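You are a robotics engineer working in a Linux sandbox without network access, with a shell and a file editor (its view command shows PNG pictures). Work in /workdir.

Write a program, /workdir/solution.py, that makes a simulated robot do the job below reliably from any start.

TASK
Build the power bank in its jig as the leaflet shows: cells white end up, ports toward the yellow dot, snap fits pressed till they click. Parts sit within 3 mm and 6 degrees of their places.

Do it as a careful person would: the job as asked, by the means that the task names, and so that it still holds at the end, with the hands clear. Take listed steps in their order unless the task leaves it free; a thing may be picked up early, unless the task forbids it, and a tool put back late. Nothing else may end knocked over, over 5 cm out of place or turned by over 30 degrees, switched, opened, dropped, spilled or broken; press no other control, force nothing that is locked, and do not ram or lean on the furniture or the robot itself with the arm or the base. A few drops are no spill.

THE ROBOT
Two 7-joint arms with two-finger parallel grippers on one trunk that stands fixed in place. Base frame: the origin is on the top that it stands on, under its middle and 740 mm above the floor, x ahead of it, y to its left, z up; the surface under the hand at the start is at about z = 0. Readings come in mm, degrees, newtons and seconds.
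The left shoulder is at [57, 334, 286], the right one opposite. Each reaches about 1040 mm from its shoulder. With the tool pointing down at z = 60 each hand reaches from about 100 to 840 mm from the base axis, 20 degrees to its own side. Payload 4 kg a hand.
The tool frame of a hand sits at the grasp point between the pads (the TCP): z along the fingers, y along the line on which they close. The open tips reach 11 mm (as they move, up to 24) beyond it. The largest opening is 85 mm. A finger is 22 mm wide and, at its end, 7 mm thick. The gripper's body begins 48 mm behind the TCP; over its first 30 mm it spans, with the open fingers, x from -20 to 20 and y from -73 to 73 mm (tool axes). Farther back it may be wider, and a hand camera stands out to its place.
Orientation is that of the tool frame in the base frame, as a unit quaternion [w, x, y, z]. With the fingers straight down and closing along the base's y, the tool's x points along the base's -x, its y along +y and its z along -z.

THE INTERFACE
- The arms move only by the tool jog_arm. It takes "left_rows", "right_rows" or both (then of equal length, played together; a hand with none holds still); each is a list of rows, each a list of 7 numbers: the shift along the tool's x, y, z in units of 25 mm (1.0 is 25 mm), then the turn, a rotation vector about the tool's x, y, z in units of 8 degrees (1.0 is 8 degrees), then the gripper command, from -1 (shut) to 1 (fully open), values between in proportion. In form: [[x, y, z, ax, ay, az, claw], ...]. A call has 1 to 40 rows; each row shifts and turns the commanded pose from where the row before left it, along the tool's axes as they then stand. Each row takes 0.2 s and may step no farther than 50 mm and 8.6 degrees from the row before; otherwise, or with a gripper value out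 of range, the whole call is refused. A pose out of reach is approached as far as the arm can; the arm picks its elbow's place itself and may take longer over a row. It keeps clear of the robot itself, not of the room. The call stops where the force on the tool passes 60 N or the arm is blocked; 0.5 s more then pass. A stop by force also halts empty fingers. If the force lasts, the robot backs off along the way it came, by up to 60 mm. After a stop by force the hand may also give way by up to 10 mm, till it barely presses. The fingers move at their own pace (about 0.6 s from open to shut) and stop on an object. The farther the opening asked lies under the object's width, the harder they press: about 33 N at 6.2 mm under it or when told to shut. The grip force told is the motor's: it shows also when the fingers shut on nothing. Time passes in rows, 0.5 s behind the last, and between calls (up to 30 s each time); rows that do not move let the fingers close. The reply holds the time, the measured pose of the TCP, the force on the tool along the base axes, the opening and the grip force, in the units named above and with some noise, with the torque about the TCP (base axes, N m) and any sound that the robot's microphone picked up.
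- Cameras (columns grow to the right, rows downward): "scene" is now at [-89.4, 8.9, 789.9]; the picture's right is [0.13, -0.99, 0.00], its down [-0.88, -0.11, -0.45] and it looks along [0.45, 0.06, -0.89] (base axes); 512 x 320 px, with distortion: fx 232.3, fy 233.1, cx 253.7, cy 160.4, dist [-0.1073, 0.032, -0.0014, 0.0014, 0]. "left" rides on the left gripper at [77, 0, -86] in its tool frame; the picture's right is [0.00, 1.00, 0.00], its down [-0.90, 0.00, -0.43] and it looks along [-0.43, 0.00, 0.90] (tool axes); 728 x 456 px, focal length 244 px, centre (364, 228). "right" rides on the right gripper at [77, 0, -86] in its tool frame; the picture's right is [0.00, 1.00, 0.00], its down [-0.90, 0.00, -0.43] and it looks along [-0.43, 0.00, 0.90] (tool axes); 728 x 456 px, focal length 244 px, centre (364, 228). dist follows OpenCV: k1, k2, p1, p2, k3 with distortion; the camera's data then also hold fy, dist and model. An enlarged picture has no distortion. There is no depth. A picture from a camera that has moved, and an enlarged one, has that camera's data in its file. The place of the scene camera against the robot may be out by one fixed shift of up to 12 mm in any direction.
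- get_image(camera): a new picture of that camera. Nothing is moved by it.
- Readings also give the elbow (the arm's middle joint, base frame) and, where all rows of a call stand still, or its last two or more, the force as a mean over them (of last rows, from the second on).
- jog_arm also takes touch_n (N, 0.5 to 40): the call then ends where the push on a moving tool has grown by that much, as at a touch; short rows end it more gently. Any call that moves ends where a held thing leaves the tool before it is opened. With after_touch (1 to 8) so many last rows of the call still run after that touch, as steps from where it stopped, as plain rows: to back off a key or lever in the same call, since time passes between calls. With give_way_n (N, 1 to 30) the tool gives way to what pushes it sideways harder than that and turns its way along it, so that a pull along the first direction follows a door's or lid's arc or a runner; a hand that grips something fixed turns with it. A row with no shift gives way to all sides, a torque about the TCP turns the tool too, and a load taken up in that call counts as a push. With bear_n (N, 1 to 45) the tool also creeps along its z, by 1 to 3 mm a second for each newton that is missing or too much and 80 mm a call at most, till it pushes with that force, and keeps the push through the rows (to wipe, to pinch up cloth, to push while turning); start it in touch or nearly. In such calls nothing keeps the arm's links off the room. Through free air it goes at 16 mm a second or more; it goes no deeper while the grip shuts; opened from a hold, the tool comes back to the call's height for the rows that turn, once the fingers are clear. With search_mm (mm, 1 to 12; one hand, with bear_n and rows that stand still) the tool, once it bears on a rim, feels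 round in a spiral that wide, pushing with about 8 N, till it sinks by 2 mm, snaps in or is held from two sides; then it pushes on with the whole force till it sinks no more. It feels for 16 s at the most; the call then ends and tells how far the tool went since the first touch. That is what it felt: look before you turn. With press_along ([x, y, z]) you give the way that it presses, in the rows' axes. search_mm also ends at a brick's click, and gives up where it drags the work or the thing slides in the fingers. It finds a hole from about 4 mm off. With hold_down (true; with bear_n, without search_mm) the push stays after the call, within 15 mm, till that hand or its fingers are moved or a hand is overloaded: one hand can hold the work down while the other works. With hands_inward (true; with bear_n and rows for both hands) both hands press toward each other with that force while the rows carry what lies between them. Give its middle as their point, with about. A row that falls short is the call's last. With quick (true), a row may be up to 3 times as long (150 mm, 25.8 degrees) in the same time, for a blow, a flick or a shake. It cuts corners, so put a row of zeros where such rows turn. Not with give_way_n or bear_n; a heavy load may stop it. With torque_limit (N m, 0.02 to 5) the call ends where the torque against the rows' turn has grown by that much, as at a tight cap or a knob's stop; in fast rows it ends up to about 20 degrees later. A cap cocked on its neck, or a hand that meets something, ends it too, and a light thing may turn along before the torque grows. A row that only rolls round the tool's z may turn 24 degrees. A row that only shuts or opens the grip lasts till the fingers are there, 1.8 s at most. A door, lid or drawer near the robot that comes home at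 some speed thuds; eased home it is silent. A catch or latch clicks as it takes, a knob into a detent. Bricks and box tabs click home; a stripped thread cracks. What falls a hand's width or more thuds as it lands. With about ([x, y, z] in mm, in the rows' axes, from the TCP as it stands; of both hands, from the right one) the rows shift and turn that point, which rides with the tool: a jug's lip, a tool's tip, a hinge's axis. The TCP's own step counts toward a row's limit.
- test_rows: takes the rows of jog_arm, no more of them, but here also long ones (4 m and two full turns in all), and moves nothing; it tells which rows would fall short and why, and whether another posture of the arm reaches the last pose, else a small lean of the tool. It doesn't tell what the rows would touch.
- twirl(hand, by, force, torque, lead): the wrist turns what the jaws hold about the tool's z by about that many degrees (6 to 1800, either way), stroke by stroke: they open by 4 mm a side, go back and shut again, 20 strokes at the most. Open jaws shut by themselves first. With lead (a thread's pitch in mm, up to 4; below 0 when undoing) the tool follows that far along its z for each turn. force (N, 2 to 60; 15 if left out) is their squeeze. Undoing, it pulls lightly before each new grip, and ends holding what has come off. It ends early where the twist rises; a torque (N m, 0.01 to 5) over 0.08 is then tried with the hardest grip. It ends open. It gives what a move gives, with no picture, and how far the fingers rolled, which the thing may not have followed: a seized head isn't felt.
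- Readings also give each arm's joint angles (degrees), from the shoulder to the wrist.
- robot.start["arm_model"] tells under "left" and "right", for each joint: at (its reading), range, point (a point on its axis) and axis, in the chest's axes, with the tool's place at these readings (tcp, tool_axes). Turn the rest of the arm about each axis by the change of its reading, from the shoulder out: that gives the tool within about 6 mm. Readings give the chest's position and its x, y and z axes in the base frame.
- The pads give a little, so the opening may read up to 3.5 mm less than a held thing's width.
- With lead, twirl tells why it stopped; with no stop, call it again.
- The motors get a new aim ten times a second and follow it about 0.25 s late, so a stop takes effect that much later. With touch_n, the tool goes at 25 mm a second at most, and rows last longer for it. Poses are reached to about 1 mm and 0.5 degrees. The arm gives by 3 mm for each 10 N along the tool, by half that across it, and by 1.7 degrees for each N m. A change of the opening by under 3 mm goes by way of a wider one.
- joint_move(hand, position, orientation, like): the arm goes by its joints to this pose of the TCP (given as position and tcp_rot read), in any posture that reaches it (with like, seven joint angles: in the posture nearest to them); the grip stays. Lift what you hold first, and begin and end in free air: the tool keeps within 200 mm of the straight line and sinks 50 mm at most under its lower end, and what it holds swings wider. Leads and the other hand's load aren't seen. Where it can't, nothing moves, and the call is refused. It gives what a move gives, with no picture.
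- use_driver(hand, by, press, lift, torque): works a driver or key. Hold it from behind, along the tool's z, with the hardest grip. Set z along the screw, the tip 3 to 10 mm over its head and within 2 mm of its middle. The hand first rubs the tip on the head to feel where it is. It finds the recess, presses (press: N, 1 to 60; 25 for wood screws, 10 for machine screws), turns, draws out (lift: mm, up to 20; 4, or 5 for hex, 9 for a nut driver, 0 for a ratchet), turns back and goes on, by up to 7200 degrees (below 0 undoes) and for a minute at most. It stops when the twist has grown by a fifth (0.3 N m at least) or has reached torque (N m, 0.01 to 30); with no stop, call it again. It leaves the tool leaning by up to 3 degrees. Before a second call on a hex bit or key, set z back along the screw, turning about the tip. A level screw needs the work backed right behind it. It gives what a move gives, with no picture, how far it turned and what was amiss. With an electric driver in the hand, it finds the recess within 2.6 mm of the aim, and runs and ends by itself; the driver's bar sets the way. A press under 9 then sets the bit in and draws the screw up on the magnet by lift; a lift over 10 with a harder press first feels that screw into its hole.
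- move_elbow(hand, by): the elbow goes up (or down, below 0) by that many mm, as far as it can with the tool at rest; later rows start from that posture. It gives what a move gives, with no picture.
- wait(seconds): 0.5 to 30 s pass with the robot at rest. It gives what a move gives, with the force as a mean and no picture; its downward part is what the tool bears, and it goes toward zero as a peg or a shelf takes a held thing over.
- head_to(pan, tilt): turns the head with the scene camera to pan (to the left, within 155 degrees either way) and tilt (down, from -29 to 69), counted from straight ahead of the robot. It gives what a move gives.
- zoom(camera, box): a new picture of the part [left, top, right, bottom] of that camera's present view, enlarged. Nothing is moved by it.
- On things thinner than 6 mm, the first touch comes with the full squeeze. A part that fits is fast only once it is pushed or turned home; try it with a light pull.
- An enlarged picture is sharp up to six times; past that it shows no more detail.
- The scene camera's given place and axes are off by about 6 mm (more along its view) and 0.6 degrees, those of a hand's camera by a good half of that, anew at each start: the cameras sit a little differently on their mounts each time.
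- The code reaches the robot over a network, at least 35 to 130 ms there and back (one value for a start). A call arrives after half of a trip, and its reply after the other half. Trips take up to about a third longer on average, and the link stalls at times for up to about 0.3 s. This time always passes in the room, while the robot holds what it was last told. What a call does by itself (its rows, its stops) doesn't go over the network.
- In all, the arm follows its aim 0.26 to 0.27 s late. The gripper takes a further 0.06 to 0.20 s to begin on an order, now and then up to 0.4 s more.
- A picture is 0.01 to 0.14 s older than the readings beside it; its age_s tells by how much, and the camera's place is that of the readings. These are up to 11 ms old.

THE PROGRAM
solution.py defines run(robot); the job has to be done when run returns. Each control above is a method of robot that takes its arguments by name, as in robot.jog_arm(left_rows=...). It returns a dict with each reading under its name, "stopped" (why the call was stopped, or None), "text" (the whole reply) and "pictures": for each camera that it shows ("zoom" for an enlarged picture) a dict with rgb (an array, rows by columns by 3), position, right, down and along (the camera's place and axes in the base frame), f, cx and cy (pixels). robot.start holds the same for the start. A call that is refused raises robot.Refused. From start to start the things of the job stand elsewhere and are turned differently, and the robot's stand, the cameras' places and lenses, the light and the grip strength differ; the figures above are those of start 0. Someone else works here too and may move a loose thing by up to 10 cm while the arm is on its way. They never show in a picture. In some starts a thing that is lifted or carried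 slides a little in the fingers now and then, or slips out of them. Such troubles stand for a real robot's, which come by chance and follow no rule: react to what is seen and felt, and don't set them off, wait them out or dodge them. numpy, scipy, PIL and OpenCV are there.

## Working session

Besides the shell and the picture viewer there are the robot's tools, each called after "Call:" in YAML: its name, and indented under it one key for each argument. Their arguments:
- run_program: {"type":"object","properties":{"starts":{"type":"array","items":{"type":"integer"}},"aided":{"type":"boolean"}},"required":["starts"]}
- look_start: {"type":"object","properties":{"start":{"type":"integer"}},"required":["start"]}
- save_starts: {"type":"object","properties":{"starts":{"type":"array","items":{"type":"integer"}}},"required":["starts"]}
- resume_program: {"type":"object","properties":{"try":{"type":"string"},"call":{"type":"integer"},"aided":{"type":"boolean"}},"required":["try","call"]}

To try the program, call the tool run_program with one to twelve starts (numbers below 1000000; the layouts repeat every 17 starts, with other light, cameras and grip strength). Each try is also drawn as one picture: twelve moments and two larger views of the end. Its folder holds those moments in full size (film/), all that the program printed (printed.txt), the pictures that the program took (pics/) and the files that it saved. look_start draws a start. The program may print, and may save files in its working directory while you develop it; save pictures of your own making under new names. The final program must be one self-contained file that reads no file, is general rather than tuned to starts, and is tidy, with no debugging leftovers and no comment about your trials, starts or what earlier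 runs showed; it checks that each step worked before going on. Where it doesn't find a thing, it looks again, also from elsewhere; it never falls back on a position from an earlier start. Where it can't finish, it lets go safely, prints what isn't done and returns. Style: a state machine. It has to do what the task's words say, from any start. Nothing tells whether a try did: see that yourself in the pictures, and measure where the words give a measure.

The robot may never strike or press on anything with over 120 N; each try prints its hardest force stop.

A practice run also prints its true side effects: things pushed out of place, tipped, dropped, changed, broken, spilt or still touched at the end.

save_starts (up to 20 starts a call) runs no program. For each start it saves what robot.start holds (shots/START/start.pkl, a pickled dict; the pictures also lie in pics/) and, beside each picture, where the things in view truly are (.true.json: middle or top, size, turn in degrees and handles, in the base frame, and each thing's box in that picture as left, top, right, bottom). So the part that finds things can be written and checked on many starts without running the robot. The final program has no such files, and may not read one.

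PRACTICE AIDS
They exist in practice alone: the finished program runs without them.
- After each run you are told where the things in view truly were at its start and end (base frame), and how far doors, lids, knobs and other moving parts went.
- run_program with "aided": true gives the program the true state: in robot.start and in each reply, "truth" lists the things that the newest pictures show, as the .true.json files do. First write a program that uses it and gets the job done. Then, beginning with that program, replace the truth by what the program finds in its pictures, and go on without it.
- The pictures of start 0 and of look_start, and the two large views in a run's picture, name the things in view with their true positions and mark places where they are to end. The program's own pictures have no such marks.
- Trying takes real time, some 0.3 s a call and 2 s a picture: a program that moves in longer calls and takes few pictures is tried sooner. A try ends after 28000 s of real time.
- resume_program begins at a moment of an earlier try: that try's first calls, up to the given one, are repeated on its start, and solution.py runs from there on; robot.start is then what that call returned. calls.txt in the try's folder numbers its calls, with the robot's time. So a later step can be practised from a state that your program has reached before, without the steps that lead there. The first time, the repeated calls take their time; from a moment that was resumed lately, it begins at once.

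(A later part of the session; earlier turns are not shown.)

```bash
cd /workdir && cat src/f_bench.py src/g_arm.py src/h_plan.py
```

```text
# ------------------------------------------------------------------ what is known of the bench

def distance_to_boxes(points, boxes):
    """How near points come to boxes, given as rows of x0, x1, y0, y1, z0, z1; 18 mm at most."""
    low, high, points = boxes[:, ::2].T, boxes[:, 1::2].T, points.T
    for axis in (2, 0, 1):
        points = points[:, (points[axis] > low[axis].min() - 18) & (points[axis] < high[axis].max() + 18)]
    squares = sum(np.maximum(abs(p - (a + b)[:, None] / 2) - (b - a)[:, None] / 2, 0) ** 2
                  for p, a, b in zip(points, low, high))
    return float(np.sqrt(squares.min(initial=18.0 ** 2)))


def box_corners(boxes):
    return np.array([corner for box in boxes for corner in product(box[:2], box[2:4], box[4:])])


def bounding_box(points):
    return np.c_[points.min(0), points.max(0)].reshape(1, 6)


class Bench:
    """The jig, the parts built into it, the loose things around it and the walls."""
    GRID, RANGE = 10.0, 570.0

    def __init__(self, jig, views):
        self.jig = jig
        self.plate = jig.pose @ shift(z=PLATE_TOP)
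        self.fixed = [jig, find_leaflet(views, jig.pose), *[Thing(PILLAR, shift(x, y)) for x, y in PILLARS]]
        self.finished = Thing(POWER_BANK, self.plate)
        self.built, self.loose = [], []
        self._map_floor(views)
        for view in views:
            self.update(view)

    def _map_floor(self, views):
        """Finds how far the mat goes.  Its edge counts as a wall, except on the robot's side."""
        self.origin = np.array([-100.0, self.plate[1, 3] - 900])
        places = np.moveaxis(np.mgrid[:110, :180], 0, -1) * self.GRID + self.origin
        points = np.dstack([places, np.zeros(places.shape[:2])])
        floor = np.zeros(places.shape[:2], bool)
        for view in views:
            pixels = view.project(points)
            u, v = np.moveaxis(np.clip(pixels, 0, view.size - 1).astype(int), -1, 0)
            floor |= view.inside(pixels) & (view.mask(*GROUND) | claims(self.fixed[:2], view))[v, u]
        floor = ndimage.binary_opening(floor, np.ones((3, 3)))
        floor = ndimage.binary_closing(floor, np.ones((3, 3)), iterations=4)
        regions, _ = ndimage.label(ndimage.binary_fill_holes(floor))
        floor = regions == regions[self._cell(self.plate[:3, 3])]
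        self.inner_floor = ndimage.binary_erosion(floor, iterations=2)
        edge = places[ndimage.binary_dilation(floor) & ~floor & (places[..., 0] > 150)]
        self.walls = np.array([(x, y, z) for x, y in edge for z in range(0, 500, 25)]).reshape(-1, 3)

    def _cell(self, place):
        return tuple(np.clip(np.round((place[:2] - self.origin) / self.GRID), 0, (109, 179)).astype(int))

    def holds(self, place):
        """Whether a part of the kit may be at a place."""
        near = np.linalg.norm(place[:2] - self.plate[:2, 3]) < self.RANGE
        return near and place[0] > 0 and self.inner_floor[self._cell(place)]

    def update(self, view, groups=SEARCH_ORDER, level=0.0):
        """Forgets what a view shows to be gone and adds what is new in it."""
        for thing in list(self.loose):
            bare = bare_share(thing, view) or 0.0
            if bare > 0.8:
                self.loose.remove(thing)
            elif bare > 0.35:
                thing.score = min(thing.score, 0.7)
        sure = [thing for thing in self.loose if thing.score > 0.72]
        for new in find_things(view, self.fixed + self.built + sure, self.holds, groups, level):
            group = next(kinds for kinds in SEARCH_ORDER if new.kind in kinds)
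            twins = [thing for thing in self.loose if thing.kind in group and thing.overlaps(new)]
            shadow = new.kind in DULL_PARTS and level < PLATE_TOP and self._over_jig(new)
            if not shadow and all(new.score > thing.score for thing in twins):
                self.loose = [thing for thing in self.loose if thing not in twins] + [new]
        for kind in LEAFLET_STEPS + FIXTURES:
            surplus = [thing for thing in self.parts(kind)[len(self.open_places(kind)):] if thing.score < 0.7]
            self.loose = [thing for thing in self.loose if thing not in surplus]

    def _over_jig(self, thing):
        return np.all(abs(apply(inv(self.plate), thing.middle)[:2]) < JIG.size[:2] / 2 + 2)

    def parts(self, kind):
        """The loose things of a kind, the surest first."""
        return sorted((thing for thing in self.loose if thing.kind is kind), key=attrgetter("score"), reverse=True)

    def others(self, thing=None):
        return [other for other in self.fixed + self.built + self.loose if other is not thing]

    def open_places(self, kind):
        """The places along the jig that still lack a part of a kind."""
        return kind.places[sum(thing.kind is kind for thing in self.built):]

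    def seats(self, kind, held):
        """The poses that a part may have in the next place.  A round one is turned so that the fingers close across."""
        yaws = range(0, 360, kind.symmetry) if kind.symmetry else np.array([0, 180]) - tool_yaw(inv(held))
        return [self.plate @ flat(place, 0, kind.seat, yaw) for place in self.open_places(kind)[:1] for yaw in yaws]

    def loose_parts(self, T, boxes, but=None):
        """The loose parts that reach into boxes at pose T."""
        return [thing for thing in self.loose if thing.kind in LEAFLET_STEPS and thing is not but
                and distance_to_boxes(apply(inv(T), thing.surface), boxes) < 1.5]

    def in_the_way(self, kind, place):
        """The loose parts that would keep a part, or the hand with it, from its place."""
        x, tips, width = kind.grip
        tool = self.plate @ tool_down(place + x, 0, kind.seat + tips + finger_reach(width), 0)
        return (self.loose_parts(self.plate, np.array([[-70, 70, -18, 18, -12, 130]]))
                + self.loose_parts(tool, hand_boxes(width + 10)[:11]))

    def lying_on(self, thing):
        """The loose parts that would be thrown off if a thing were lifted."""
        inside = bounding_box(thing.kind.corners) + (4, -4, 4, -4, 0, 10)
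        return [other for other in self.loose_parts(thing.pose, inside, thing)
                if other.middle[2] > thing.middle[2] - 1 and other.kind.long]

    def obstacles(self, but=None, things=None):
        """Points on the walls and on all things, or on these, but one."""
        return np.concatenate([self.walls] + [thing.surface for thing in things or self.others() if thing is not but])


# ------------------------------------------------------------------ the arms

class Trouble(Exception):
    """A step did not go as planned."""


class Arm:
    """One arm.  aim is the pose it has been told to hold, now the pose it reads."""

    INNER_REACH, OUTER_REACH, WRIST_LENGTH = 262.0, 722.0, 309.0
    TWIST_RANGE = (12.0, 325.0)
    ELBOW_INWARD, ELBOW_OUTWARD = 160.0, 110.0

    def __init__(self, robot, side, readings, sounds):
        self.robot, self.side, self.readings, self.sounds = robot, side, readings, sounds
        self.sign = 1 if side == "left" else -1
        self.shoulder = np.array(readings["chest position"]) + (57, 334 * self.sign, 0)
        self.aim = self.now
        self.opening = min(85.0, self.width)
        self.mount_error = np.zeros(6)
        self.mat_hue = None

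    def reading(self, name):
        return np.array(self.readings[f"{self.side}_{name}"], float)

    @property
    def now(self):
        w, x, y, z = self.reading("tcp_rot")
        return pose(self.reading("position"), Rotation.from_quat([x, y, z, w]).as_matrix())

    @property
    def width(self):
        return float(self.reading("gripper_width"))

    def call(self, control, **arguments):
        try:
            reply = getattr(self.robot, control)(**arguments)
        except self.robot.Refused as refusal:
            raise Trouble(f"{control} was refused: {refusal}") from None
        if "left_position" in reply:
            self.readings.update(reply)
        self.sounds += re.findall("snap|pop", str(reply.get("heard")))
        return reply

    # Where the arm can go

    def twist_of(self, T):
        """How far the wrist is wound up at a pose, from one end of its last joint."""
        yaw = self.sign * (tool_yaw(T) - heading(T[:2, 3] - self.shoulder[:2]))
        return (yaw + 10) % 360 - 10

    def present_twist(self):
        guess = 165 - self.reading("joint angles")[6]
        return guess + wrap(self.twist_of(self.aim) - guess)

    def stretch(self, T):
        return np.linalg.norm(apply(T, [0, 0, -self.WRIST_LENGTH]) - self.shoulder)

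    def reaches(self, T):
        return (self.INNER_REACH <= self.stretch(T) <= self.OUTER_REACH
                and self.TWIST_RANGE[0] <= self.twist_of(T) <= self.TWIST_RANGE[1])

    def strain(self, T):
        return 0.1 * (abs(self.stretch(T) - 490) + abs(self.twist_of(T) - 160))

    def course(self, start, goal, bulge=0.0):
        """Poses from start to goal on a line that bulges toward the robot, turning as the wrist allows."""
        ends = (start, goal)
        twists = (self.present_twist(), self.twist_of(goal))
        leans = [inv(tool_down(*T[:3, 3], tool_yaw(T))) @ T for T in ends]
        count = int(max((gap(start, goal)[0] + 2 * bulge) / 30, abs(twists[1] - twists[0]) / 7, gap(*leans)[1] / 7)) + 1
        poses = []
        for t in np.arange(1, count) / count:
            p = start[:3, 3] + t * (goal[:3, 3] - start[:3, 3])
            p[0] -= bulge * np.sin(np.pi * t) ** 0.7
            out = p[:2] - self.shoulder[:2]
            least = min(self.INNER_REACH + 20, *(np.linalg.norm(T[:2, 3] - self.shoulder[:2]) for T in ends))
            p[:2] = self.shoulder[:2] + out * max(1, least / np.linalg.norm(out))
            yaw = heading(out) + self.sign * (twists[0] + t * (twists[1] - twists[0]))
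            poses.append(tool_down(*p, yaw) @ blend(*leans, t))
        return poses + [goal]

    def rows(self, poses, stride=45.0, swing=8.3):
        rows, last = [], self.aim
        for goal in poses:
            distance, angle = gap(last, goal)
            count = int(max(distance / stride, angle / swing)) + 1
            for T in [blend(last, goal, (k + 1) / count) for k in range(count)]:
                step = inv(last) @ T
                rows.append([*(step[:3, 3] / 25).tolist(), *(rotvec(step) / 8).tolist(), self.claw])
                last = T
        return rows

    def can_follow(self, poses):
        """Asks the robot whether it reaches all of these poses in turn."""
        kept = poses[:-1][::len(poses) // 30 + 1] + poses[-1:]
        rows = self.rows(kept, stride=400, swing=60)
        return "every row is in reach" in self.call("test_rows", **{f"{self.side}_rows": rows[:40]})["text"]

    # Moving

    @property
    def claw(self):
        return float(np.clip(self.opening / 42.5 - 1, -1, 1))

    def jog(self, rows, **options):
        return self.call("jog_arm", **{f"{self.side}_rows": rows}, **options)

    def follow(self, poses, stride=45.0):
        """Goes through poses in free air."""
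        rows = self.rows(poses, stride)
        for k in range(0, len(rows), 40):
            stopped = self.jog(rows[k:k + 40])["stopped"]
            if stopped:
                self.lose_aim()
                raise Trouble(stopped)
        self.aim = poses[-1]
        distance, angle = gap(self.aim, self.now)
        if distance > 10 or angle > 3.5:
            self.lose_aim()
            raise Trouble(f"the {self.side} arm fell short by {distance:.0f} mm and {angle:.0f} degrees")

    def lose_aim(self):
        self.aim = self.now

    def settle(self, T, tolerance=0.9):
        """Goes straight to a pose close by.  If the tool ends off it, it is told the pose outright."""
        if max(gap(self.aim, T)) > 0.05:
            self.follow([T], 25)
        distance, angle = gap(T, self.now)
        if distance > tolerance or angle > 0.6 * tolerance:
            self.aim_at(T)

    def aim_at(self, T):
        """Tells the arm a pose close by outright, where rows tell only steps from the pose told before."""
        x, y, z, w = Rotation.from_matrix(T[:3, :3]).as_quat()
        stopped = self.call("joint_move", hand=self.side, position=T[:3, 3].tolist(), orientation=[w, x, y, z],
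                            like=self.reading("joint angles").tolist())["stopped"]
        if stopped:
            self.lose_aim()
            raise Trouble(stopped)
        self.aim = T

    def raise_elbow(self):
        """Brings the elbow back over the line from shoulder to wrist if it has swung out, toward the room."""
        out = apply(self.now, [0, 0, -self.WRIST_LENGTH]) - self.shoulder
        aside = np.cross(out, self.reading("elbow") - self.shoulder)[2] / np.linalg.norm(out[:2])
        if not -self.ELBOW_INWARD < aside * self.sign < self.ELBOW_OUTWARD:
            self.call("move_elbow", hand=self.side, by=300)

    def rise(self, height, stride=12.0):
        self.follow([shift(z=height) @ self.aim], stride)

    def feel(self, goal, force, stride=4.0):
        """Goes straight toward goal till the push has grown by force.  Tells whether it has."""
        start = self.aim
        stopped = self.jog(self.rows([goal], max(stride, gap(start, goal)[0] / 38)), touch_n=force)["stopped"]
        if not stopped:
            self.aim = goal
        elif "as much as was asked" in stopped:
            way = goal[:3, 3] - start[:3, 3]
            self.aim = blend(start, goal, (self.now[:3, 3] - start[:3, 3]) @ way / (way @ way))
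        else:
            self.lose_aim()
            raise Trouble(stopped)
        return bool(stopped)

    def bear(self, force, seconds=1.4, lift=0.0, **options):
        """Pushes along the tool, giving way sideways unless told otherwise, and eases off.  Tells the height reached."""
        self.jog([[0] * 6 + [self.claw]] * min(int(seconds / 0.2), 40), bear_n=force, **options or {"give_way_n": 1})
        reached = self.now
        self.aim_at(shift(z=lift) @ reached)
        return reached[2, 3]

    def set_fingers(self, opening):
        self.opening = opening
        self.jog([[0] * 6 + [self.claw]] * 2)

    def rest(self, seconds=0.5):
        self.call("wait", seconds=seconds)

    # Looking

    def look(self, points=None, margin=10.0, box=None):
        """An enlarged picture that holds these points with a margin, or else that box."""
        self.rest()
        if box is None:
            local = apply(inv(self.now @ CAMERA_MOUNT @ twist(self.mount_error)), points)
            depth = np.maximum(local[:, 2:], 30)
            pixels = local[:, :2] / depth * CAMERA_F + np.divide(CAMERA_SIZE, 2)
            pad = margin / depth * CAMERA_F
            low, high = (pixels - pad).min(0), (pixels + pad).max(0)
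            half = np.clip(max((high - low) / CAMERA_SIZE), 1 / 6, 1) * np.divide(CAMERA_SIZE, 2)
            middle = np.clip((low + high) / 2, half, CAMERA_SIZE - half)
            box = [*(middle - half), *(middle + half)]
        picture = self.call("zoom", camera=self.side, box=[float(v) for v in box])["pictures"]["zoom"]
        return self.view_of(picture)

    def view_of(self, picture):
        return View(picture, self.reading("position"), self.width, self.mount_error, self.mat_hue)


# ------------------------------------------------------------------ planning grasps and ways

TRAVEL_HEIGHT = 104.0      # the hand and its load travel above the tallest loose part
TURNING_LEAN = 50.0        # the lean at which a fallen part is taken, to be stood up by a quarter turn


@dataclass(eq=False)
class Grasp:
    thing: Thing
    tool: np.ndarray           # where the tool is when the fingers shut
    width: float
    stance: np.ndarray         # how the thing is to lie if it is put down again
    cost: float
    plain: bool = False        # whether it holds the thing as it must be held to be built in
    arm: Arm = None
    opening: float = 0.0
    detours: int = 0           # how often the thing must be put down before it can be built in

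    @property
    def hover(self):
        """The pose from which the thing is examined and the fingers go in."""
        tips = apply(self.tool, [0, 0, finger_reach(self.width)])
        return self.tool @ shift(z=-40 - max(self.thing.top - tips[2], 5))


def leaning_tool(base, lean, width):
    """The tool leaning over base's x axis, the lowest corner of its tips (upright: their middle) at the origin."""
    return base @ turn("y", 180 + lean) @ shift(11 * np.sign(lean), 0, -finger_reach(width))


def grasp_frames(thing):
    """Frames for the finger tips, with y the line of closing, and the thing's width along it."""
    kind = thing.kind
    yaws = (0, 180) if kind.long else np.arange(0, 360, 90 if kind.symmetry else 22.5)
    if thing.upright:
        frames = [thing.pose @ flat(kind.grip[0], 0, kind.grip[1], yaw) for yaw in yaws]
    else:
        lying = abs(thing.pose[2, 2]) < 0.7 and not kind.long
        start = heading(thing.pose[:3, 2 if lying else 0])
        tips = max(thing.level + 0.7, thing.top - 24)
        frames = [flat(*thing.middle[:2], tips, start + yaw) for yaw in ((0, 180) if lying else yaws)]
    return [(frame, kind.grip[2] if kind.long and thing.upright else np.ptp(apply(inv(frame), thing.corners)[:, 1]))
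            for frame in frames]


def turning_grasp(thing, frame, width):
    """The grasp by which a thing can be put down with the frame's x axis pointing up."""
    corners = apply(inv(frame), thing.corners)
    touched = corners[abs(corners[:, 1]) > width / 2 - 0.3]
    sin, cos = np.sin(np.radians(TURNING_LEAN)), np.cos(np.radians(TURNING_LEAN))
    shallow, deep = ((touched[:, 0] + (touched[:, 2] * cos - depth) / sin).max() for depth in (4.5, 14))
    clear_of_mat = corners[:, 0].min() + 22 * cos + 0.7
    tool = leaning_tool(frame @ shift(max(min(shallow, clear_of_mat), deep)), TURNING_LEAN, width)
    return Grasp(thing, tool, width, pose(axes=(turn("y", -90) @ inv(frame) @ thing.pose)[:3, :3]), 0.0)


def possible_grasps(thing):
    """All ways to hold a thing, whichever arm does it and whatever stands around it."""
    kind = thing.kind
    stance = UPRIGHT if thing.upright else pose(axes=thing.pose[:3, :3])
    offsets = (0,) if kind is BOARD else (0, -30, 30, -48, 48) if kind.long else (0, -7, 7)
    for frame, width in grasp_frames(thing):
        if width > 70:
            continue
        plain = thing.upright and abs(width - kind.grip[2]) < 1
        low = frame @ shift(z=1.5 - kind.grip[1]) if thing.upright and kind.small else frame
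        for offset in offsets:
            effort = 30 * abs(offset) / (max(offsets) or 1)
            yield Grasp(thing, leaning_tool(frame @ shift(offset), 0, width), width, stance, effort, plain)
            for lean in (15, -15, 30, -30, 45):
                corner = offset + 4 * np.sign(lean)
                bite = thing.top - low[2, 3] - corner * np.tan(np.radians(lean))
                if kind.long or corner * lean > 0 and bite > 3.4:
                    yield Grasp(thing, leaning_tool(low @ shift(corner), lean, width), width, stance,
                                effort + 20 + abs(lean))
        if not thing.upright and not kind.long and frame[:3, 0] @ thing.pose[:3, 2] > -0.5:
            yield turning_grasp(thing, frame, width)


def room_for(tool, boxes, obstacles):
    """How far boxes that ride with the tool stay from the obstacles."""
    return distance_to_boxes(apply(inv(tool), obstacles), boxes)


def off_the_mat(tool, opening):
    """Whether the hand behind the fingers stays well over the mat."""
    return apply(tool, box_corners(hand_boxes(opening)[10:]))[:, 2].min() > 10


def nearby(points, place, reach):
    return points[np.linalg.norm(points[:, :2] - place[:2], axis=1) < reach]


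def quarter_turns(T):
    """By how many quarter turns a pose is off upright."""
    return round(np.degrees(np.arccos(np.clip(T[2, 2], -1, 1))) / 90)


class Planner:
    def __init__(self, bench, arms):
        self.bench, self.arms = bench, arms

    def seat_for(self, arm, kind, held, width):
        """The pose in its place that this arm best gives a held part, or None."""
        built = np.concatenate([thing.surface for thing in [self.bench.jig] + self.bench.built])
        found = []
        for seat in self.bench.seats(kind, held):
            tool = seat @ inv(held)
            if (arm.reaches(tool) and arm.reaches(shift(z=kind.entry + 20) @ tool)
                    and room_for(shift(z=2.5) @ tool, hand_boxes(width), built) > 1.5):
                found.append((arm.strain(tool), seat))
        return min(found, key=itemgetter(0), default=(0, None))[1]

    def grasps(self, things, favour=lambda grasp: 0.0, others=None):
        """Yields the grasps of these things that are in reach and clear of the others, the best first."""
        queue, order = [], count()
        for thing in things:
            for grasp, arm in product(possible_grasps(thing), self.arms):
                if arm.reaches(grasp.tool) and arm.reaches(shift(z=TRAVEL_HEIGHT) @ grasp.tool):
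                    grasp = replace(grasp, arm=arm, detours=0 if grasp.plain else 1 + quarter_turns(grasp.stance))
                    grasp.cost += arm.strain(grasp.tool) + 60 * (1 - thing.score) + 200 * grasp.detours - favour(grasp)
                    heappush(queue, (grasp.cost, next(order), grasp))
        obstacles = {thing: nearby(self.bench.obstacles(thing, others), thing.middle, 420) for thing in things}
        while queue:
            _, _, grasp = heappop(queue)
            if grasp.opening:
                yield grasp
            elif self._check(grasp, obstacles[grasp.thing]):
                heappush(queue, (grasp.cost, next(order), grasp))

    def _check(self, grasp, obstacles):
        """Whether a grasp is clear.  Sets its opening, and adds to its cost if it is tight or a detour."""
        thing, rooms = grasp.thing, []
        for opening in (grasp.width + 12, grasp.width + 6):
            tip = finger_reach(opening)
            boxes = np.r_[hand_boxes(opening), [(-11, 11, -opening / 2, opening / 2, -48, tip)]]
            room = min(room_for(T, boxes, obstacles) for T in (grasp.tool, grasp.hover))
            rooms.append((min(room, 7) - 2.5 * (opening < grasp.width + 10), room, opening))
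        merit, room, grasp.opening = max(rooms)
        grasp.cost += 12 * (7 - merit) + 150 * (room < 1)
        if grasp.plain and self.seat_for(grasp.arm, thing.kind, inv(grasp.tool) @ thing.pose, grasp.width) is None:
            grasp.detours, grasp.cost = 1, grasp.cost + 200
        return ((room >= 1 or not thing.examined) and off_the_mat(grasp.tool, grasp.opening)
                and room_for(grasp.tool, hand_boxes(grasp.opening), thing.surface) > 2)

    def hemmed_in(self):
        """The parts near the jig that could not be taken straight to their places once the stack is tall."""
        bench = self.bench
        for thing in bench.loose:
            if thing.kind in LATE_PARTS and thing.distance_to(bench.finished) < 80:
                now, later = (next(self.grasps([thing], others=bench.others() + extra), None)
                              for extra in ([], [bench.finished]))
                if now and (later is None or later.detours and later.cost > now.cost + 5):
                    yield thing

    def crowding(self, thing):
        """The loose parts that stand in the way of what would else be the best grasp of a thing."""
        fixed = [other for other in self.bench.others() if other in self.bench.built or other.kind not in LEAFLET_STEPS]
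        grasp = next(self.grasps([thing], others=fixed), None)
        return self.bench.loose_parts(grasp.tool, hand_boxes(grasp.opening), thing) if grasp else []

    def resting_places(self, grasp, held):
        """Yields poses on the free mat for a held thing from which it takes fewer detours, the handiest first."""
        arm, kind = grasp.arm, grasp.thing.kind
        obstacles, rest = self.bench.obstacles(), resting(kind, grasp.stance)
        radius = np.linalg.norm(apply(rest, kind.corners)[:, :2], axis=1).max()
        spots = np.array([spot for spot in np.mgrid[190:640:25, -700:700:25].reshape(2, -1).T if self.bench.holds(spot)])
        free = np.minimum(cKDTree(obstacles[obstacles[:, 2] < 130, :2]).query(spots)[0],
                          cKDTree(self.bench.finished.surface[:, :2]).query(spots)[0] - 65) - radius
        options = []
        for spot, room in zip(spots[free > 18], free[free > 18]):
            away = np.linalg.norm(spot - grasp.thing.middle[:2])
            for yaw in range(0, 360, 30) if away > 40 else ():
                T = flat(*spot, 0, yaw) @ rest
                tool = T @ inv(held)
                if arm.reaches(tool) and arm.reaches(shift(z=TRAVEL_HEIGHT + 20) @ tool):
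                    options.append((arm.strain(tool) + arm.strain(tool_down(*spot, 0, 90 * arm.sign))
                                    + 0.1 * away - 0.6 * min(room, 50), T, tool))
        clear = (T for _, T, tool in sorted(options, key=itemgetter(0))
                 if room_for(tool, hand_boxes(grasp.width + 12), obstacles) > 12)
        for T in islice(clear, 60):
            best = next(self.grasps([Thing(kind, T, examined=True)]), None)
            if best and best.detours < max(grasp.detours, 1):
                yield T

    def route(self, arm, goal, load=None, then=()):
        """Poses up, across and down to goal that keep the hand and its load clear, or None."""
        boxes = hand_boxes(max(arm.opening, arm.width))
        boxes = boxes if load is None else np.r_[boxes, bounding_box(load)]
        corners, obstacles = box_corners(boxes), self.bench.obstacles()

        def ends(height):
            return [shift(z=max(height - apply(T, corners)[:, 2].min(), 0)) @ T for T in (arm.aim, goal)]

        margin = min(14, *(room_for(T, boxes, obstacles) - 3 for T in ends(200)))
        clear = (poses for start, end in map(ends, TRAVEL_HEIGHT + 22 * np.arange(9)) for bulge in (0, 60, 130)
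                 for poses in [[start] + arm.course(start, end, bulge)]
                 if all(room_for(T, boxes, obstacles) > max(margin, 3) for T in poses))
        return next((poses + [goal] for poses in islice(clear, 3) if arm.can_follow([*poses, goal, *then])), None)
```

```bash
cd /workdir && cat src/i_build.py
```

```text
# ------------------------------------------------------------------ the job

class State(Enum):
    """Each state is run by the Builder's method of that name, which returns the next state."""
    SURVEY = "survey"
    CHOOSE = "choose"
    SEARCH = "search"
    EXAMINE = "examine"
    GRASP = "take"
    CARRY = "carry"
    SET_DOWN = "set_down"
    INSERT = "insert"
    PRESS = "press"
    INSPECT = "inspect"
    ADVANCE = "advance"
    WITHDRAW = "withdraw"
    DONE = "done"


class Builder:
    STATES_PER_STEP = 70
    SURVEY_BOX = [154, 0, 574, 263]

    def __init__(self, robot):
        self.start, self.sounds = robot.start, []
        readings = dict(robot.start)
        self.arms = [Arm(robot, side, readings, self.sounds) for side in ("left", "right")]
        self.steps = [(kind, place) for kind in LEAFLET_STEPS for place in kind.places]
        self.bench = self.planner = None
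        self.stations = {}         # where each arm waits while the other works
        self.arm = None            # the arm that is away from its station
        self.grasp = None
        self.held = None           # the pose in the tool's frame of what the arm holds
        self.goal = None           # the pose that it is carried to
        self.lookouts = None       # the places from which a missing part is yet to be looked for
        self.budget = self.STATES_PER_STEP
        self.jams = 0
        self.doubts = []

    @property
    def kind(self):
        return self.steps[0][0]

    @property
    def place(self):
        return self.steps[0][1]

    def run(self):
        state = State.SURVEY
        while state is not State.DONE:
            self.budget -= 1
            if self.budget < 0 and state is not State.ADVANCE:
                state = State.WITHDRAW
            try:
                state = getattr(self, state.value)()
            except Trouble as trouble:
                print(f"{state.name}: {trouble}")
                state = self.recover(state)
        for doubt in self.doubts:
            print(doubt)
        left = ", ".join(kind.name for kind, _ in self.steps)
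        print(f"Not built in: {left}." if left else "The power bank is built.")

    # Getting about

    def travel(self, goal):
        load = None if self.held is None else apply(self.held, self.grasp.thing.kind.corners)
        poses = self.planner.route(self.arm, goal, load)
        if poses is None:
            raise Trouble("there is no clear way")
        self.arm.follow(poses)
        self.arm.settle(goal, 2.5)
        self.arm.raise_elbow()

    def fly(self, arm, goal):
        """A move high over everything, for as long as the bench is not known."""
        arm.follow(arm.course(arm.aim, goal))
        arm.settle(goal, 4)
        arm.raise_elbow()

    def work_with(self, arm):
        """Sends the other arm back to its station."""
        if self.arm not in (None, arm):
            self.travel(self.stations[self.arm])
        self.arm = arm

    def still_holds(self):
        return self.arm.width > max(self.grasp.width - 4.5, 2.5)

    # Finding the jig and the parts

    def survey(self):
        jig = self.locate_jig()
        x, y = jig.pose[:2, 3]
        overviews, jig_views = [], {}
        for arm in self.arms:
            self.stations[arm] = tool_down(340, y + 437 * arm.sign, 364, 90 * arm.sign)
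            self.fly(arm, self.stations[arm])
            overviews.append((arm, arm.look(box=self.SURVEY_BOX)))
            arm.mat_hue = overviews[-1][1].ground_hue()
        for arm in self.arms:
            self.fly(arm, tool_down(340, y + 137 * arm.sign, 364, 90 * arm.sign))
            overviews.append((arm, arm.look(box=self.SURVEY_BOX)))
            jig_views[arm] = []
            for yaw, aside, height in ((90, 70, 240), (180, 0, 140), (90, -50, 140), (0, 0, 140)):
                self.fly(arm, tool_down(x, y + aside * arm.sign, height, yaw * arm.sign))
                jig_views[arm].append(arm.look(jig.corners, 14))
            arm.rise(110, 45)
            self.fly(arm, self.stations[arm])
        jig.pose, errors, used, residue = calibrate(jig_views, jig.pose)
        if used < 3 or residue > 0.8:
            raise Trouble("the views of the jig do not agree")
        for arm, view in overviews:
            arm.mount_error = errors[arm]
            view.remount(arm.mount_error)
        self.bench = Bench(jig, [view for _, view in overviews])
        self.planner = Planner(self.bench, self.arms)
        return State.CHOOSE

    def locate_jig(self):
        views = [arm.view_of(self.start["pictures"][arm.side]) for arm in self.arms if not self.stations]
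        found = [jig for jig in map(find_jig, views) if jig]
        for yaw, arm in product((90, 180, 20), self.arms):
            if not found:
                back = arm.aim
                self.fly(arm, tool_down(330, 110 * arm.sign, 380, yaw * arm.sign))
                found = [jig for jig in [find_jig(arm.look(box=[64, 0, 664, 376]))] if jig]
                self.fly(arm, back if found else tool_down(340, 330 * arm.sign, 380, 90 * arm.sign))
        if not found:
            raise Trouble("the jig is not in sight")
        return max(found, key=attrgetter("score"))

    def choose(self):
        """Picks the next thing to take and goes to look at it."""
        if not self.steps:
            return State.WITHDRAW
        for grasp in (grasp for things in self.next_things() for grasp in islice(self.grasps_of(things), 25)):
            self.work_with(grasp.arm)
            grasp.arm.opening = grasp.opening
            for aside in (45, -45, 0):
                lookout = grasp.hover @ shift(0, aside, -50)
                poses = (self.is_clear(lookout) and self.is_clear(blend(lookout, grasp.hover, 0.5))
                         and self.planner.route(grasp.arm, lookout, then=[grasp.hover, grasp.tool]))
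                if poses:
                    self.grasp = grasp
                    grasp.arm.follow(poses)
                    grasp.arm.raise_elbow()
                    return State.EXAMINE
        return State.SEARCH

    def next_things(self):
        """Yields groups of things of which one is to be taken: first what is in the way, then the step's parts."""
        bench = self.bench
        parts = bench.parts(self.kind)
        urgent = bench.in_the_way(self.kind, self.place)
        if len(bench.built) < 2:
            urgent += self.planner.hemmed_in()
        for things in [[thing] for thing in urgent] + [parts]:
            yield from ([other] for thing in things for other in bench.lying_on(thing))
            yield things
            yield from ([other] for thing in things for other in self.planner.crowding(thing))

    def grasps_of(self, things):
        def favour(grasp):
            distance, angle = gap(grasp.arm.aim, grasp.hover)
            return 25 * (grasp.arm is self.arm) + 40 * (distance < 15 and angle < 10)

        own = all(thing.kind is self.kind for thing in things)
        for grasp in self.planner.grasps(things, favour):
            grasp.detours = max(grasp.detours, not own)
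            yield grasp

    def is_clear(self, tool):
        return room_for(tool, hand_boxes(self.arm.opening), self.bench.obstacles()) > 6

    def search(self):
        """Looks for the step's part from one more place."""
        if self.lookouts is None:
            self.lookouts = self.bench_lookouts()
        if not self.lookouts:
            return State.WITHDRAW
        point, height, yaw = self.lookouts.pop(0)
        options = []
        for arm, turned, back in product(self.arms, range(0, 360, 30), (-40, 40, 120, 200)):
            tool = tool_down(*point[:2], height, turned) @ shift(back)
            if arm.reaches(tool) and tool[0, 3] > 150:
                cost = arm.strain(tool) + 0.3 * abs(back + 40) + 0.2 * abs(wrap(turned - yaw * arm.sign))
                options.append((cost - 20 * (arm is self.arm), arm, tool))
        for _, arm, tool in sorted(options, key=itemgetter(0))[:12]:
            self.work_with(arm)
            poses = self.is_clear(tool) and self.planner.route(arm, tool)
            if poses:
                arm.follow(poses)
                arm.raise_elbow()
                view = arm.look([(*point[:2], 0)], 0.55 * height)
                self.bench.update(view)
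                for level in {PLATE_TOP, *(thing.top for thing in self.bench.built[-2:])}:
                    if not self.bench.parts(self.kind):
                        self.bench.update(view, [(self.kind,)], level)
                break
        return State.CHOOSE

    def bench_lookouts(self):
        """Points to look at all over the bench, each with the height and the heading to look from."""
        middle = self.bench.plate[:3, 3]
        points = [np.array([x, middle[1] + y]) for y in (-130, 130, -390, 390) for x in (190, 460)]
        return [(point, 290, yaw) for yaw in (20, 180) for point in points]

    # Taking a part

    def examine(self):
        """Looks at the chosen thing from two places, and plans its grasp anew."""
        arm, bench, sought = self.arm, self.bench, self.grasp.thing
        views = [arm.look(sought.corners, 55)]
        bench.update(views[0])
        thing = next((thing for thing in bench.parts(sought.kind) if thing is sought or thing.overlaps(sought)), None)
        if thing is not None:
            arm.settle(self.grasp.hover, 2.5)
            views.append(arm.look(thing.corners, 25))
            bench.loose.remove(thing)
            thing = measure(thing, views, bench.others())
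        if thing is None or thing.score < 0.45:
            print(f"The {sought.kind.name} is not where it was seen.")
            arm.rise(90, 45)
            bench.update(arm.look([sought.middle], 150))
            return State.CHOOSE
        thing.score = max(thing.score, 0.8)
        bench.loose = [other for other in bench.loose if other.kind is not thing.kind or not other.overlaps(thing)]
        bench.loose.append(thing)
        for other in bench.loose:
            if not other.examined and other.kind in LEAFLET_STEPS and other.distance_to(thing) < 22:
                closer = measure(other, views, bench.others(other))
                other.pose = closer.pose if closer.score > 0.55 else other.pose
        self.grasp = next(self.grasps_of([thing]), None)
        if self.grasp is None or self.grasp.arm is not arm or bench.lying_on(thing):
            return State.CHOOSE
        distance, angle = gap(arm.aim, self.grasp.hover)
        return State.GRASP if distance < 25 and angle < 25 else State.CHOOSE

    def take(self):
        arm, grasp = self.arm, self.grasp
        thing = grasp.thing
        arm.opening = grasp.opening
        arm.follow([grasp.hover], 25)
        arm.settle(grasp.hover @ shift(z=33))
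        if arm.feel(grasp.tool, 5, 3) and gap(arm.now, grasp.tool)[0] > 2:
            raise Trouble(f"the fingers met something at the {thing.kind.name}")
        held = inv(arm.now) @ thing.pose
        held[1, 3] = (inv(grasp.tool) @ thing.pose)[1, 3]
        held[:3, :3] = (inv(grasp.tool) @ thing.pose)[:3, :3]
        arm.set_fingers(0)
        if not self.still_holds() or arm.width > grasp.width + 2:
            arm.set_fingers(grasp.opening)
            raise Trouble(f"the fingers did not shut on the {thing.kind.name}")
        self.held, self.lookouts = held, None
        self.bench.loose.remove(thing)
        arm.rise(24, 8)
        return State.CARRY

    def carry(self):
        """Takes the held part over its place, or over a free spot, and looks how it sits in the fingers."""
        arm, grasp = self.arm, self.grasp
        kind = grasp.thing.kind
        self.goal = None if grasp.detours else self.planner.seat_for(arm, kind, self.held, grasp.width)
        if self.goal is None:
            grasp.detours = max(grasp.detours, 1)
            self.goal = self.free_spot()
        over = shift(z=15 + (20 if grasp.detours else kind.entry))
        if kind is CELL and not grasp.detours:
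            over = shift(-42, 0, TRAVEL_HEIGHT - self.goal[2, 3])      # where the other cells do not hide it
        self.travel(over @ self.goal @ inv(self.held))
        fit = measure_held(kind, self.held, arm.look(apply(arm.aim @ self.held, kind.corners), 14))
        if not self.still_holds():
            raise Trouble(f"the {kind.name} left the fingers")
        if fit.support > 0.35:
            self.held = fit.pose
        if grasp.detours:
            return State.SET_DOWN
        fits = self.planner.seat_for(arm, kind, self.held, grasp.width) is not None
        return State.INSERT if fits else State.CARRY

    def free_spot(self):
        kind = self.grasp.thing.kind
        for T in islice(self.planner.resting_places(self.grasp, self.held), 12):
            tool = T @ inv(self.held)
            if self.planner.route(self.arm, shift(z=35) @ tool, apply(self.held, kind.corners), [tool]):
                return T
        raise Trouble(f"there is no free spot for the {kind.name}")

    def set_down(self):
        arm, kind = self.arm, self.grasp.thing.kind
        tool = self.goal @ inv(self.held)
        tips = apply(tool, box_corners(hand_boxes(self.grasp.width)))[:, 2].min()
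        arm.settle(shift(z=4 - min(tips, 0)) @ tool)
        arm.feel(shift(z=-4) @ tool, 2, 1)
        self.let_go()
        self.bench.loose.append(Thing(kind, self.goal, 0.8))
        arm.follow([arm.aim @ shift(z=-45)], 10)
        return State.CHOOSE

    def let_go(self):
        self.arm.set_fingers(self.grasp.width + 9)
        self.held = None

    # Building it in

    def insert(self):
        """Lowers the part into its place; where it catches on a rim, the hand gives way and then feels round."""
        arm, kind = self.arm, self.kind
        tool = self.goal @ inv(self.held)

        def short_of_seat():
            return arm.now[2, 3] - tool[2, 3]

        self.sounds.clear()
        entry = shift(z=kind.entry + 3) @ tool
        arm.follow([shift(z=max(arm.aim[2, 3] - entry[2, 3], 0)) @ entry, entry], 25)
        arm.settle(entry)
        arm.feel(shift(z=-1.5) @ tool, 3, 1.3)
        if short_of_seat() > 1.8:
            arm.bear(7, 1.4 + short_of_seat() / 14)
        if short_of_seat() > 2.4 and self.jams and self.still_holds():
            arm.bear(8, search_mm=3)
        if not self.still_holds():
            raise Trouble(f"the {kind.name} left the fingers")
        if short_of_seat() > 2.4:
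            self.jams += 1
            self.grasp.detours = int(self.jams % 3 == 0)
            raise Trouble(f"the {kind.name} stops {short_of_seat():.1f} mm short of its seat")
        self.let_go()
        arm.rise(kind.size[2] - kind.grip[1] + (7 if kind.press else 40))
        return State.PRESS if kind.press else State.INSPECT

    def press(self):
        """Presses the part home with the finger tips, harder if it has not clicked, and feels its height."""
        arm, kind = self.arm, self.kind
        spots, height, opening, force = kind.press
        yaw = min((0, 180), key=lambda yaw: gap(arm.aim, self.bench.plate @ tool_down(0, 0, 0, yaw))[1])
        for force in (force, force + 8, force + 16):
            for x in spots:
                home = self.bench.plate @ tool_down(self.place + x, 0, kind.seat + height + finger_reach(opening), yaw)
                if arm.opening != opening:
                    arm.set_fingers(opening)
                arm.settle(shift(z=6) @ home, 1.3)
                if not arm.feel(shift(z=-3) @ home, 2, 1.5):
                    arm.rise(12)
                    return State.INSPECT
                proud = arm.bear(force, lift=7) - home[2, 3]
            clicked = self.sounds.count("snap") - self.sounds.count("pop") >= kind.snaps
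            if clicked and proud < 1.2:
                return State.ADVANCE
        if proud < 1.2:
            self.doubts.append(f"The {kind.name} sits in its place, but no click was heard.")
            return State.ADVANCE
        return State.INSPECT

    def inspect(self):
        """Looks whether the step's part sits in its place.  If it lies otherwise, it is taken up again."""
        arm, bench, kind = self.arm, self.bench, self.kind
        seated = Thing(kind, self.goal)
        arm.opening = kind.grip[2] + 14
        if kind is CELL and spot_share(kind, seated.pose, arm.look(seated.corners, 10)) > 0.55:
            return State.ADVANCE
        hover = shift(*seated.middle[:2] - arm.aim[:2, 3], seated.top + 70 - arm.aim[2, 3]) @ arm.aim
        views = []
        for tool in (hover @ shift(0, 45, -50), hover):
            self.travel(tool)
            views.append(arm.look(seated.corners, 30))
        thing = measure(seated, views, bench.others())
        if thing.score < 0.45:
            self.lookouts = [(seated.middle, 230, yaw) for yaw in (90, 180)] + self.bench_lookouts()
            return State.SEARCH
        distance, angle = gap(seated.pose, thing.pose)
        if distance < 3.5 and angle < 4 and self.jams < 2:
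            self.jams += 1
            self.travel(shift(z=-35) @ hover)
            return State.PRESS if kind.press else State.ADVANCE
        bench.loose.append(thing)
        return State.CHOOSE

    def advance(self):
        self.bench.built.append(Thing(self.kind, self.goal))
        self.steps.pop(0)
        self.budget, self.jams, self.lookouts = self.STATES_PER_STEP, 0, None
        return State.CHOOSE

    # When things go wrong, and at the end

    def recover(self, state):
        """Backs the working arm off and tells where to take the job up again."""
        if state is State.WITHDRAW:
            return State.DONE
        if state is State.SURVEY:
            self.budget -= self.STATES_PER_STEP // 3
            return State.SURVEY
        arm = self.arm
        lost = self.held is not None and not self.still_holds()
        try:
            if lost:
                self.let_go()
            arm.rise(max(self.kind.entry if state is State.INSERT else 0, 30) if arm.now[2, 3] < 200 else 5)
        except Trouble as trouble:
            print(trouble)
        if lost and state is State.INSERT:
            return State.INSPECT
        if lost:
            self.lookouts = [(arm.now[:3, 3], height, yaw) for height, yaw in ((230, 90), (320, 180))]
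            self.lookouts += self.bench_lookouts()
            return State.SEARCH
        if self.held is not None:
            return State.CARRY
        return State.INSPECT if state in (State.PRESS, State.INSPECT) else State.CHOOSE

    def withdraw(self):
        """Puts down what is still held and takes the hands clear of the work."""
        if self.held is not None:
            self.goal = self.free_spot()
            self.travel(shift(z=35) @ self.goal @ inv(self.held))
            self.set_down()
        if self.bench is not None:
            self.work_with(None)
        return State.DONE


def run(robot):
    Builder(robot).run()
```

```bash
cd /workdir && cat dev/log.py dev/r.py dev/dv.py dev/ed.py dev/p.py; ls runs/019_start35 runs/019_start35/film; ls runs/019_start35/pics | wc -l
```

```text
# ---- development only
import pickle, time as _time, zlib, traceback
np.set_printoptions(precision=2, suppress=True, linewidth=200)
LOG = open('log.txt', 'w'); VIEWS = []; CUR = {}
def L(*a): print(*a, file=LOG, flush=True)
_print = print
def print(*a, **k):
    _print(*a, **k)
    if 'file' not in k: _print('   PRINT', *a, file=LOG, flush=True)
def _wrap(owner, name, after):
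    old = owner[name] if isinstance(owner, dict) else getattr(owner, name)
    def new(*a, **k):
        t = _time.time(); r = old(*a, **k); after(r, _time.time() - t, *a, **k); return r
    if isinstance(owner, dict): owner[name] = new
    else: setattr(owner, name, new)
def _th(t): return '%s %s yaw %.1f tilt %.1f lvl %.1f s %.2f' % (t.kind.name, t.middle.round(1), heading(t.pose[:3, 0]), np.degrees(np.arccos(np.clip(t.pose[2, 2], -1, 1))), t.level, t.score)
def _call(r, dt, arm, control, **k):
    CUR['n'] = CUR.get('n', 0) + 1
    if r.get('truth'): CUR['truth'] = r['truth']
    if control == 'test_rows':
        if 'every row is in reach' not in r['text']: L('     #%d test_rows' % CUR['n'], arm.side, r['text'][:230].replace('\n', ' '))
        return
    opts = {a: b for a, b in k.items() if a in ('touch_n', 'bear_n', 'give_way_n', 'search_mm')}
    if control in ('jog_arm', 'joint_move', 'move_elbow') or r.get('heard'):
        rows = k.get(arm.side + '_rows', [])
        L('     #%d %.1f %s %s n=%d' % (CUR['n'], r.get('time', 0), arm.side[0], control[:5], len(rows)), opts or '', arm.now[:3, 3], 'w %.1f' % arm.width, 'F', arm.reading('force'), ('HEARD ' + str(r['heard'])) if r.get('heard') else '', (r['stopped'] or '')[:200], ('E', arm.reading('elbow').round().tolist(), arm.reading('joint angles').round().tolist()) if len(rows) > 6 and not opts or control == 'move_elbow' else '')
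    if r.get('time', 0) > 1500: raise SystemError('dev time cap')
_wrap(Arm, 'call', _call)
def _view(r, dt, arm, picture):
    r.n = len(VIEWS)
    VIEWS.append(dict(side=arm.side, pic={**picture, 'rgb': cv2.imencode('.png', picture['rgb'])[1]}, tcp=arm.reading('position'), w=arm.width, err=arm.mount_error, hue=arm.mat_hue, state=CUR.get('state'), call=CUR.get('n'), truth=CUR.get('truth')))
    L('     view', r.n)
_wrap(Arm, 'view_of', _view)
CASES = []
def _dump(things): return [(t.kind.name, t.pose, t.score, t.examined) for t in things]
def _measure(r, dt, thing, views, others):
    CASES.append(('measure', [v.n for v in views], _dump([thing]), _dump(others), _dump([r]))); L('   measure case', len(CASES) - 1, _th(thing), '->', _th(r), '%.1fs' % dt)
_wrap(globals(), 'measure', _measure)
def _held(r, dt, kind, held, view):
    tr = [t for t in CUR.get('truth') or [] if kind.name.split()[-1] in t['name'] and np.linalg.norm(t['centre'] - apply(view.tool @ r.pose, kind.middle)) < 19]
    for t in tr: L('   truly off', apply(inv(view.tool), t['centre']) - apply(r.pose, kind.middle), 'from grip', apply(inv(view.tool), t['centre']) - apply(held, kind.middle), 'tilt', t.get('tilt'))
    CASES.append(('held', [view.n], kind.name, held, r.pose)); D = inv(shift(z=16)) @ r.pose @ inv(held) @ shift(z=16)
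    L('   held case', len(CASES) - 1, kind.name, 'moved', D[:3, 3], rotvec(D), 'support %.2f n %d %.1fs' % (r.support, r.count, dt))
_wrap(globals(), 'measure_held', _held)
_wrap(globals(), 'calibrate', lambda r, dt, *a: L('   calibrate', r[0][:3, 3], heading(r[0][:3, 0]), list(r[1].values()), r[2:], '%.1fs' % dt))
def _update(r, dt, bench, view, *a):
    new = [t for t in bench.loose if t not in CUR.get('loose', [])]; gone = [t for t in CUR.get('loose', []) if t not in bench.loose]
    CUR['loose'] = list(bench.loose); CASES.append(('update', [view.n], _dump(bench.others())))
    L('   update %.1fs' % dt, a[1:] or '', ''.join('\n      + ' + _th(t) for t in new), ''.join('\n      - ' + _th(t) for t in gone))
_wrap(Bench, 'update', _update)
def _state(name):
    old = getattr(Builder, name)
    def new(self):
        CUR['state'] = name
        if self.bench: CUR['loose'] = list(self.bench.loose)
        L('%s %s t=%.0f real=%.0f cpu=%.0f' % (name.upper(), '%s@%.0f' % (self.kind.name, self.place) if self.steps else '', self.arms[0].readings['time'], _time.time() - CUR['t0'], _time.process_time()))
        r = old(self); g = self.grasp
        if name in ('choose', 'examine') and g and r in (State.EXAMINE, State.GRASP):
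            L('   grasp', g.arm.side, _th(g.thing), 'tool', g.tool[:3, 3], 'yaw %.0f lean %.0f open %.0f w %.1f detours %d cost %.0f' % (tool_yaw(g.tool), np.degrees(np.arcsin(g.tool[2, 0])), g.opening, g.width, g.detours, g.cost))
        if name == 'carry': L('   goal', self.goal[:3, 3], 'tool z %.2f' % (self.goal @ inv(self.held))[2, 3])
        if name == 'press': L('   press home z %.2f' % (PLATE_TOP + self.kind.seat + self.kind.press[1] + finger_reach(self.kind.press[2])), self.sounds)
        return r
    setattr(Builder, name, new)
for _s in State:
    if _s is not State.DONE: _state(_s.value)
def run(robot):
    CUR['t0'] = _time.time(); CUR['truth'] = robot.start.get('truth')
    try: (experiment if 'experiment' in globals() and abs(robot.start['left_position'][0] - 471.1) < .06 and list(robot.start['left_force']) == [-0.1, -0.3, -0.3] else lambda r: Builder(r).run())(robot)
    except SystemError: print('dev time cap')
    except Exception: L(traceback.format_exc()); raise
    finally: pickle.dump((VIEWS, CASES), open('data.pkl', 'wb'))
from dv import *
K={k.name:k for k in LEAFLET_STEPS+FIXTURES+(JIG,LEAFLET,PILLAR)}
class Run:
    def __init__(s,name):
        f=glob.glob('/workdir/runs/*%s*/data.pkl'%name)[-1];s.V,s.C=pickle.load(open(f,'rb'))[:2]
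        s.err={d['side']:d['err'] for d in s.V}
    def view(s,n):
        d=s.V[n];pic={**d['pic'],'rgb':cv2.imdecode(d['pic']['rgb'],1)}
        return View(pic,d['tcp'],d['w'],s.err[d['side']],d['hue'])
def things(l): return [Thing(K[n],T,sc,ex) for n,T,sc,ex in l]
class Fake:
    class Refused(Exception): pass
    n=0
    def test_rows(s,**k): Fake.n+=1;return {'text':'every row is in reach'}
def builder(R,case,layout):
    th=things(R.C[case][2]);V=[R.view(n) for n,d in enumerate(R.V) if d['state']=='survey' and d['tcp'][2]>350 and d['call']]
    up=Bench.update;Bench.update=lambda *a:None;B=Bench(th[0],V);Bench.update=up
    rest=th[5:];B.built=[t for t in rest if t.score==1.0 and not t.examined];B.loose=[t for t in rest if t not in B.built]
    f=Fake();f.start=pickle.load(open(f'/workdir/shots/{layout}/start.pkl','rb'));b=Builder(f);b.bench=B;b.planner=Planner(B,b.arms);b.steps=b.steps[len(B.built):]
    for a in b.arms: b.stations[a]=a.aim=tool_down(340,B.plate[1,3]+437*a.sign,364,90*a.sign);a.present_twist=lambda a=a:a.twist_of(a.aim)
    return b
import sys,glob,pickle,os
sys.path.insert(0,'/workdir/dev')
exec(compile(''.join(open(f).read() for f in sorted(glob.glob('/workdir/src/[a-y]_*.py'))),'/workdir/all.py','exec'))
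open('/workdir/all.py','w').write(''.join(open(f).read() for f in sorted(glob.glob('/workdir/src/[a-y]_*.py'))))
np.set_printoptions(precision=2,suppress=True,linewidth=170)
PAL=np.array([(110,150,110),(70,100,70),(255,255,255),(170,170,170),(0,0,0),(70,90,200),(160,0,220),(230,0,0),(0,200,200),(0,100,0),(255,255,0),(255,140,0),(140,90,40)],np.uint8)
def grid(ims,c,fn='/tmp/m.png',sc=1):
    ims=[np.ascontiguousarray(i) for i in ims]
    h=max(i.shape[0] for i in ims);w=max(i.shape[1] for i in ims)
    ims=[cv2.copyMakeBorder(i,0,h-i.shape[0],0,w-i.shape[1],0) for i in ims]
    while len(ims)%c: ims.append(ims[0]*0)
    o=np.vstack([np.hstack(ims[i:i+c]) for i in range(0,len(ims),c)])[...,::-1]
    cv2.imwrite(fn,cv2.resize(o,None,fx=sc,fy=sc,interpolation=cv2.INTER_AREA) if sc!=1 else o)

def draw(im,kind,T,v,col=(255,0,0),cover=()):
    P,D=visible_edges(kind,T,v,cover)
    for u,w in v.project(apply(T,P)): cv2.circle(im,(int((u-.5)*8),int((w-.5)*8)),6,col,-1,cv2.LINE_AA,3)
    return im
def img(v,g=.75): return ((v.rgb/255)**g*255).astype(np.uint8).copy()
def sub(f,a,b,n=1):
    f='/workdir/src/'+f if '/' not in f else f
    s=open(f).read();assert s.count(a)>=1,(f,a);assert n is None or s.count(a)==n,(f,a,s.count(a));open(f,'w').write(s.replace(a,b))
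from data import *
class FakeRobot: pass
K={k.name:k for k in LEAFLET_STEPS+FIXTURES}
for l in [int(a) for a in sys.argv[1:]] or sorted(RUNS):
    D,TR=load(l);J=jig_of(l);V=[d['v'] for d in D if d['tag']=='survey']
    Bench.update=lambda *a:None
    B=Bench(Thing(JIG,J),V);B.loose=[Thing(K[n],T,s,True) for n,T,s in pickle.load(open(f'/workdir/dev/found{l}.pkl','rb'))]
    R=pickle.load(open(f'/workdir/shots/{l}/start.pkl','rb'));A=[Arm(None,s,R,[]) for s in('left','right')];P=Planner(B,A);out=[];t=time.time()
    for th in B.loose:
        if th.kind is BOARD and l in (13,15,16): th.pose=shift(z=10)@th.pose
    for th in list(P.hemmed_in()):
        g=next(P.grasps([th]));B.loose.remove(th);T=next(P.resting_places(g,inv(g.tool)@th.pose),None);out.append('EARLY %s %s lean %.0f cost %.0f -> %s'%(th.kind.name,th.middle.round(),np.degrees(np.arcsin(g.tool[2,0])),g.cost,T[:2,3].round()));B.loose.append(Thing(th.kind,T,1,True))
    for kind in LEAFLET_STEPS:
        for place in kind.places:
            w=B.in_the_way(kind,place)
            if w: out.append('%s blocked by %s'%(kind.name,[x.kind.name for x in w]))
            g=next(P.grasps(B.parts(kind)),None)
            if g is None: out.append('NONE %s %s'%(kind.name,[(x.middle.round(),[o.kind.name for o in P.crowding(x)]) for x in B.parts(kind)]));continue
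            if B.lying_on(g.thing): out.append('%s under %s'%(kind.name,[x.kind.name for x in B.lying_on(g.thing)]))
            if g.detours or g.cost>110: 
                out.append('%s %s %s det %d lean %.0f cost %.0f'%(kind.name,g.thing.middle.round(),g.arm.side,g.detours,np.degrees(np.arcsin(g.tool[2,0])),g.cost))
            B.loose.remove(g.thing);held=inv(g.tool)@g.thing.pose
            if g.detours:
                t1=time.time();T=next(P.resting_places(g,held),None);out[-1]+=' -> %s %.1fs'%(None if T is None else T[:2,3].round(),time.time()-t1)
            B.built.append(Thing(kind,B.plate@shift(place,0,kind.seat)))
    print('== %d %.1fs'%(l,time.time()-t),*out,sep='\n   ')
runs/019_start35:
calls.txt
data.pkl
film
film.png
log.txt
pics
printed.txt
solution.py

runs/019_start35/film:
00_0s.png
01_32s.png
02_70s.png
03_115s.png
04_147s.png
05_186s.png
06_259s.png
07_325s.png
08_402s.png
09_502s.png
10_698s.png
11_797s.png
174
```

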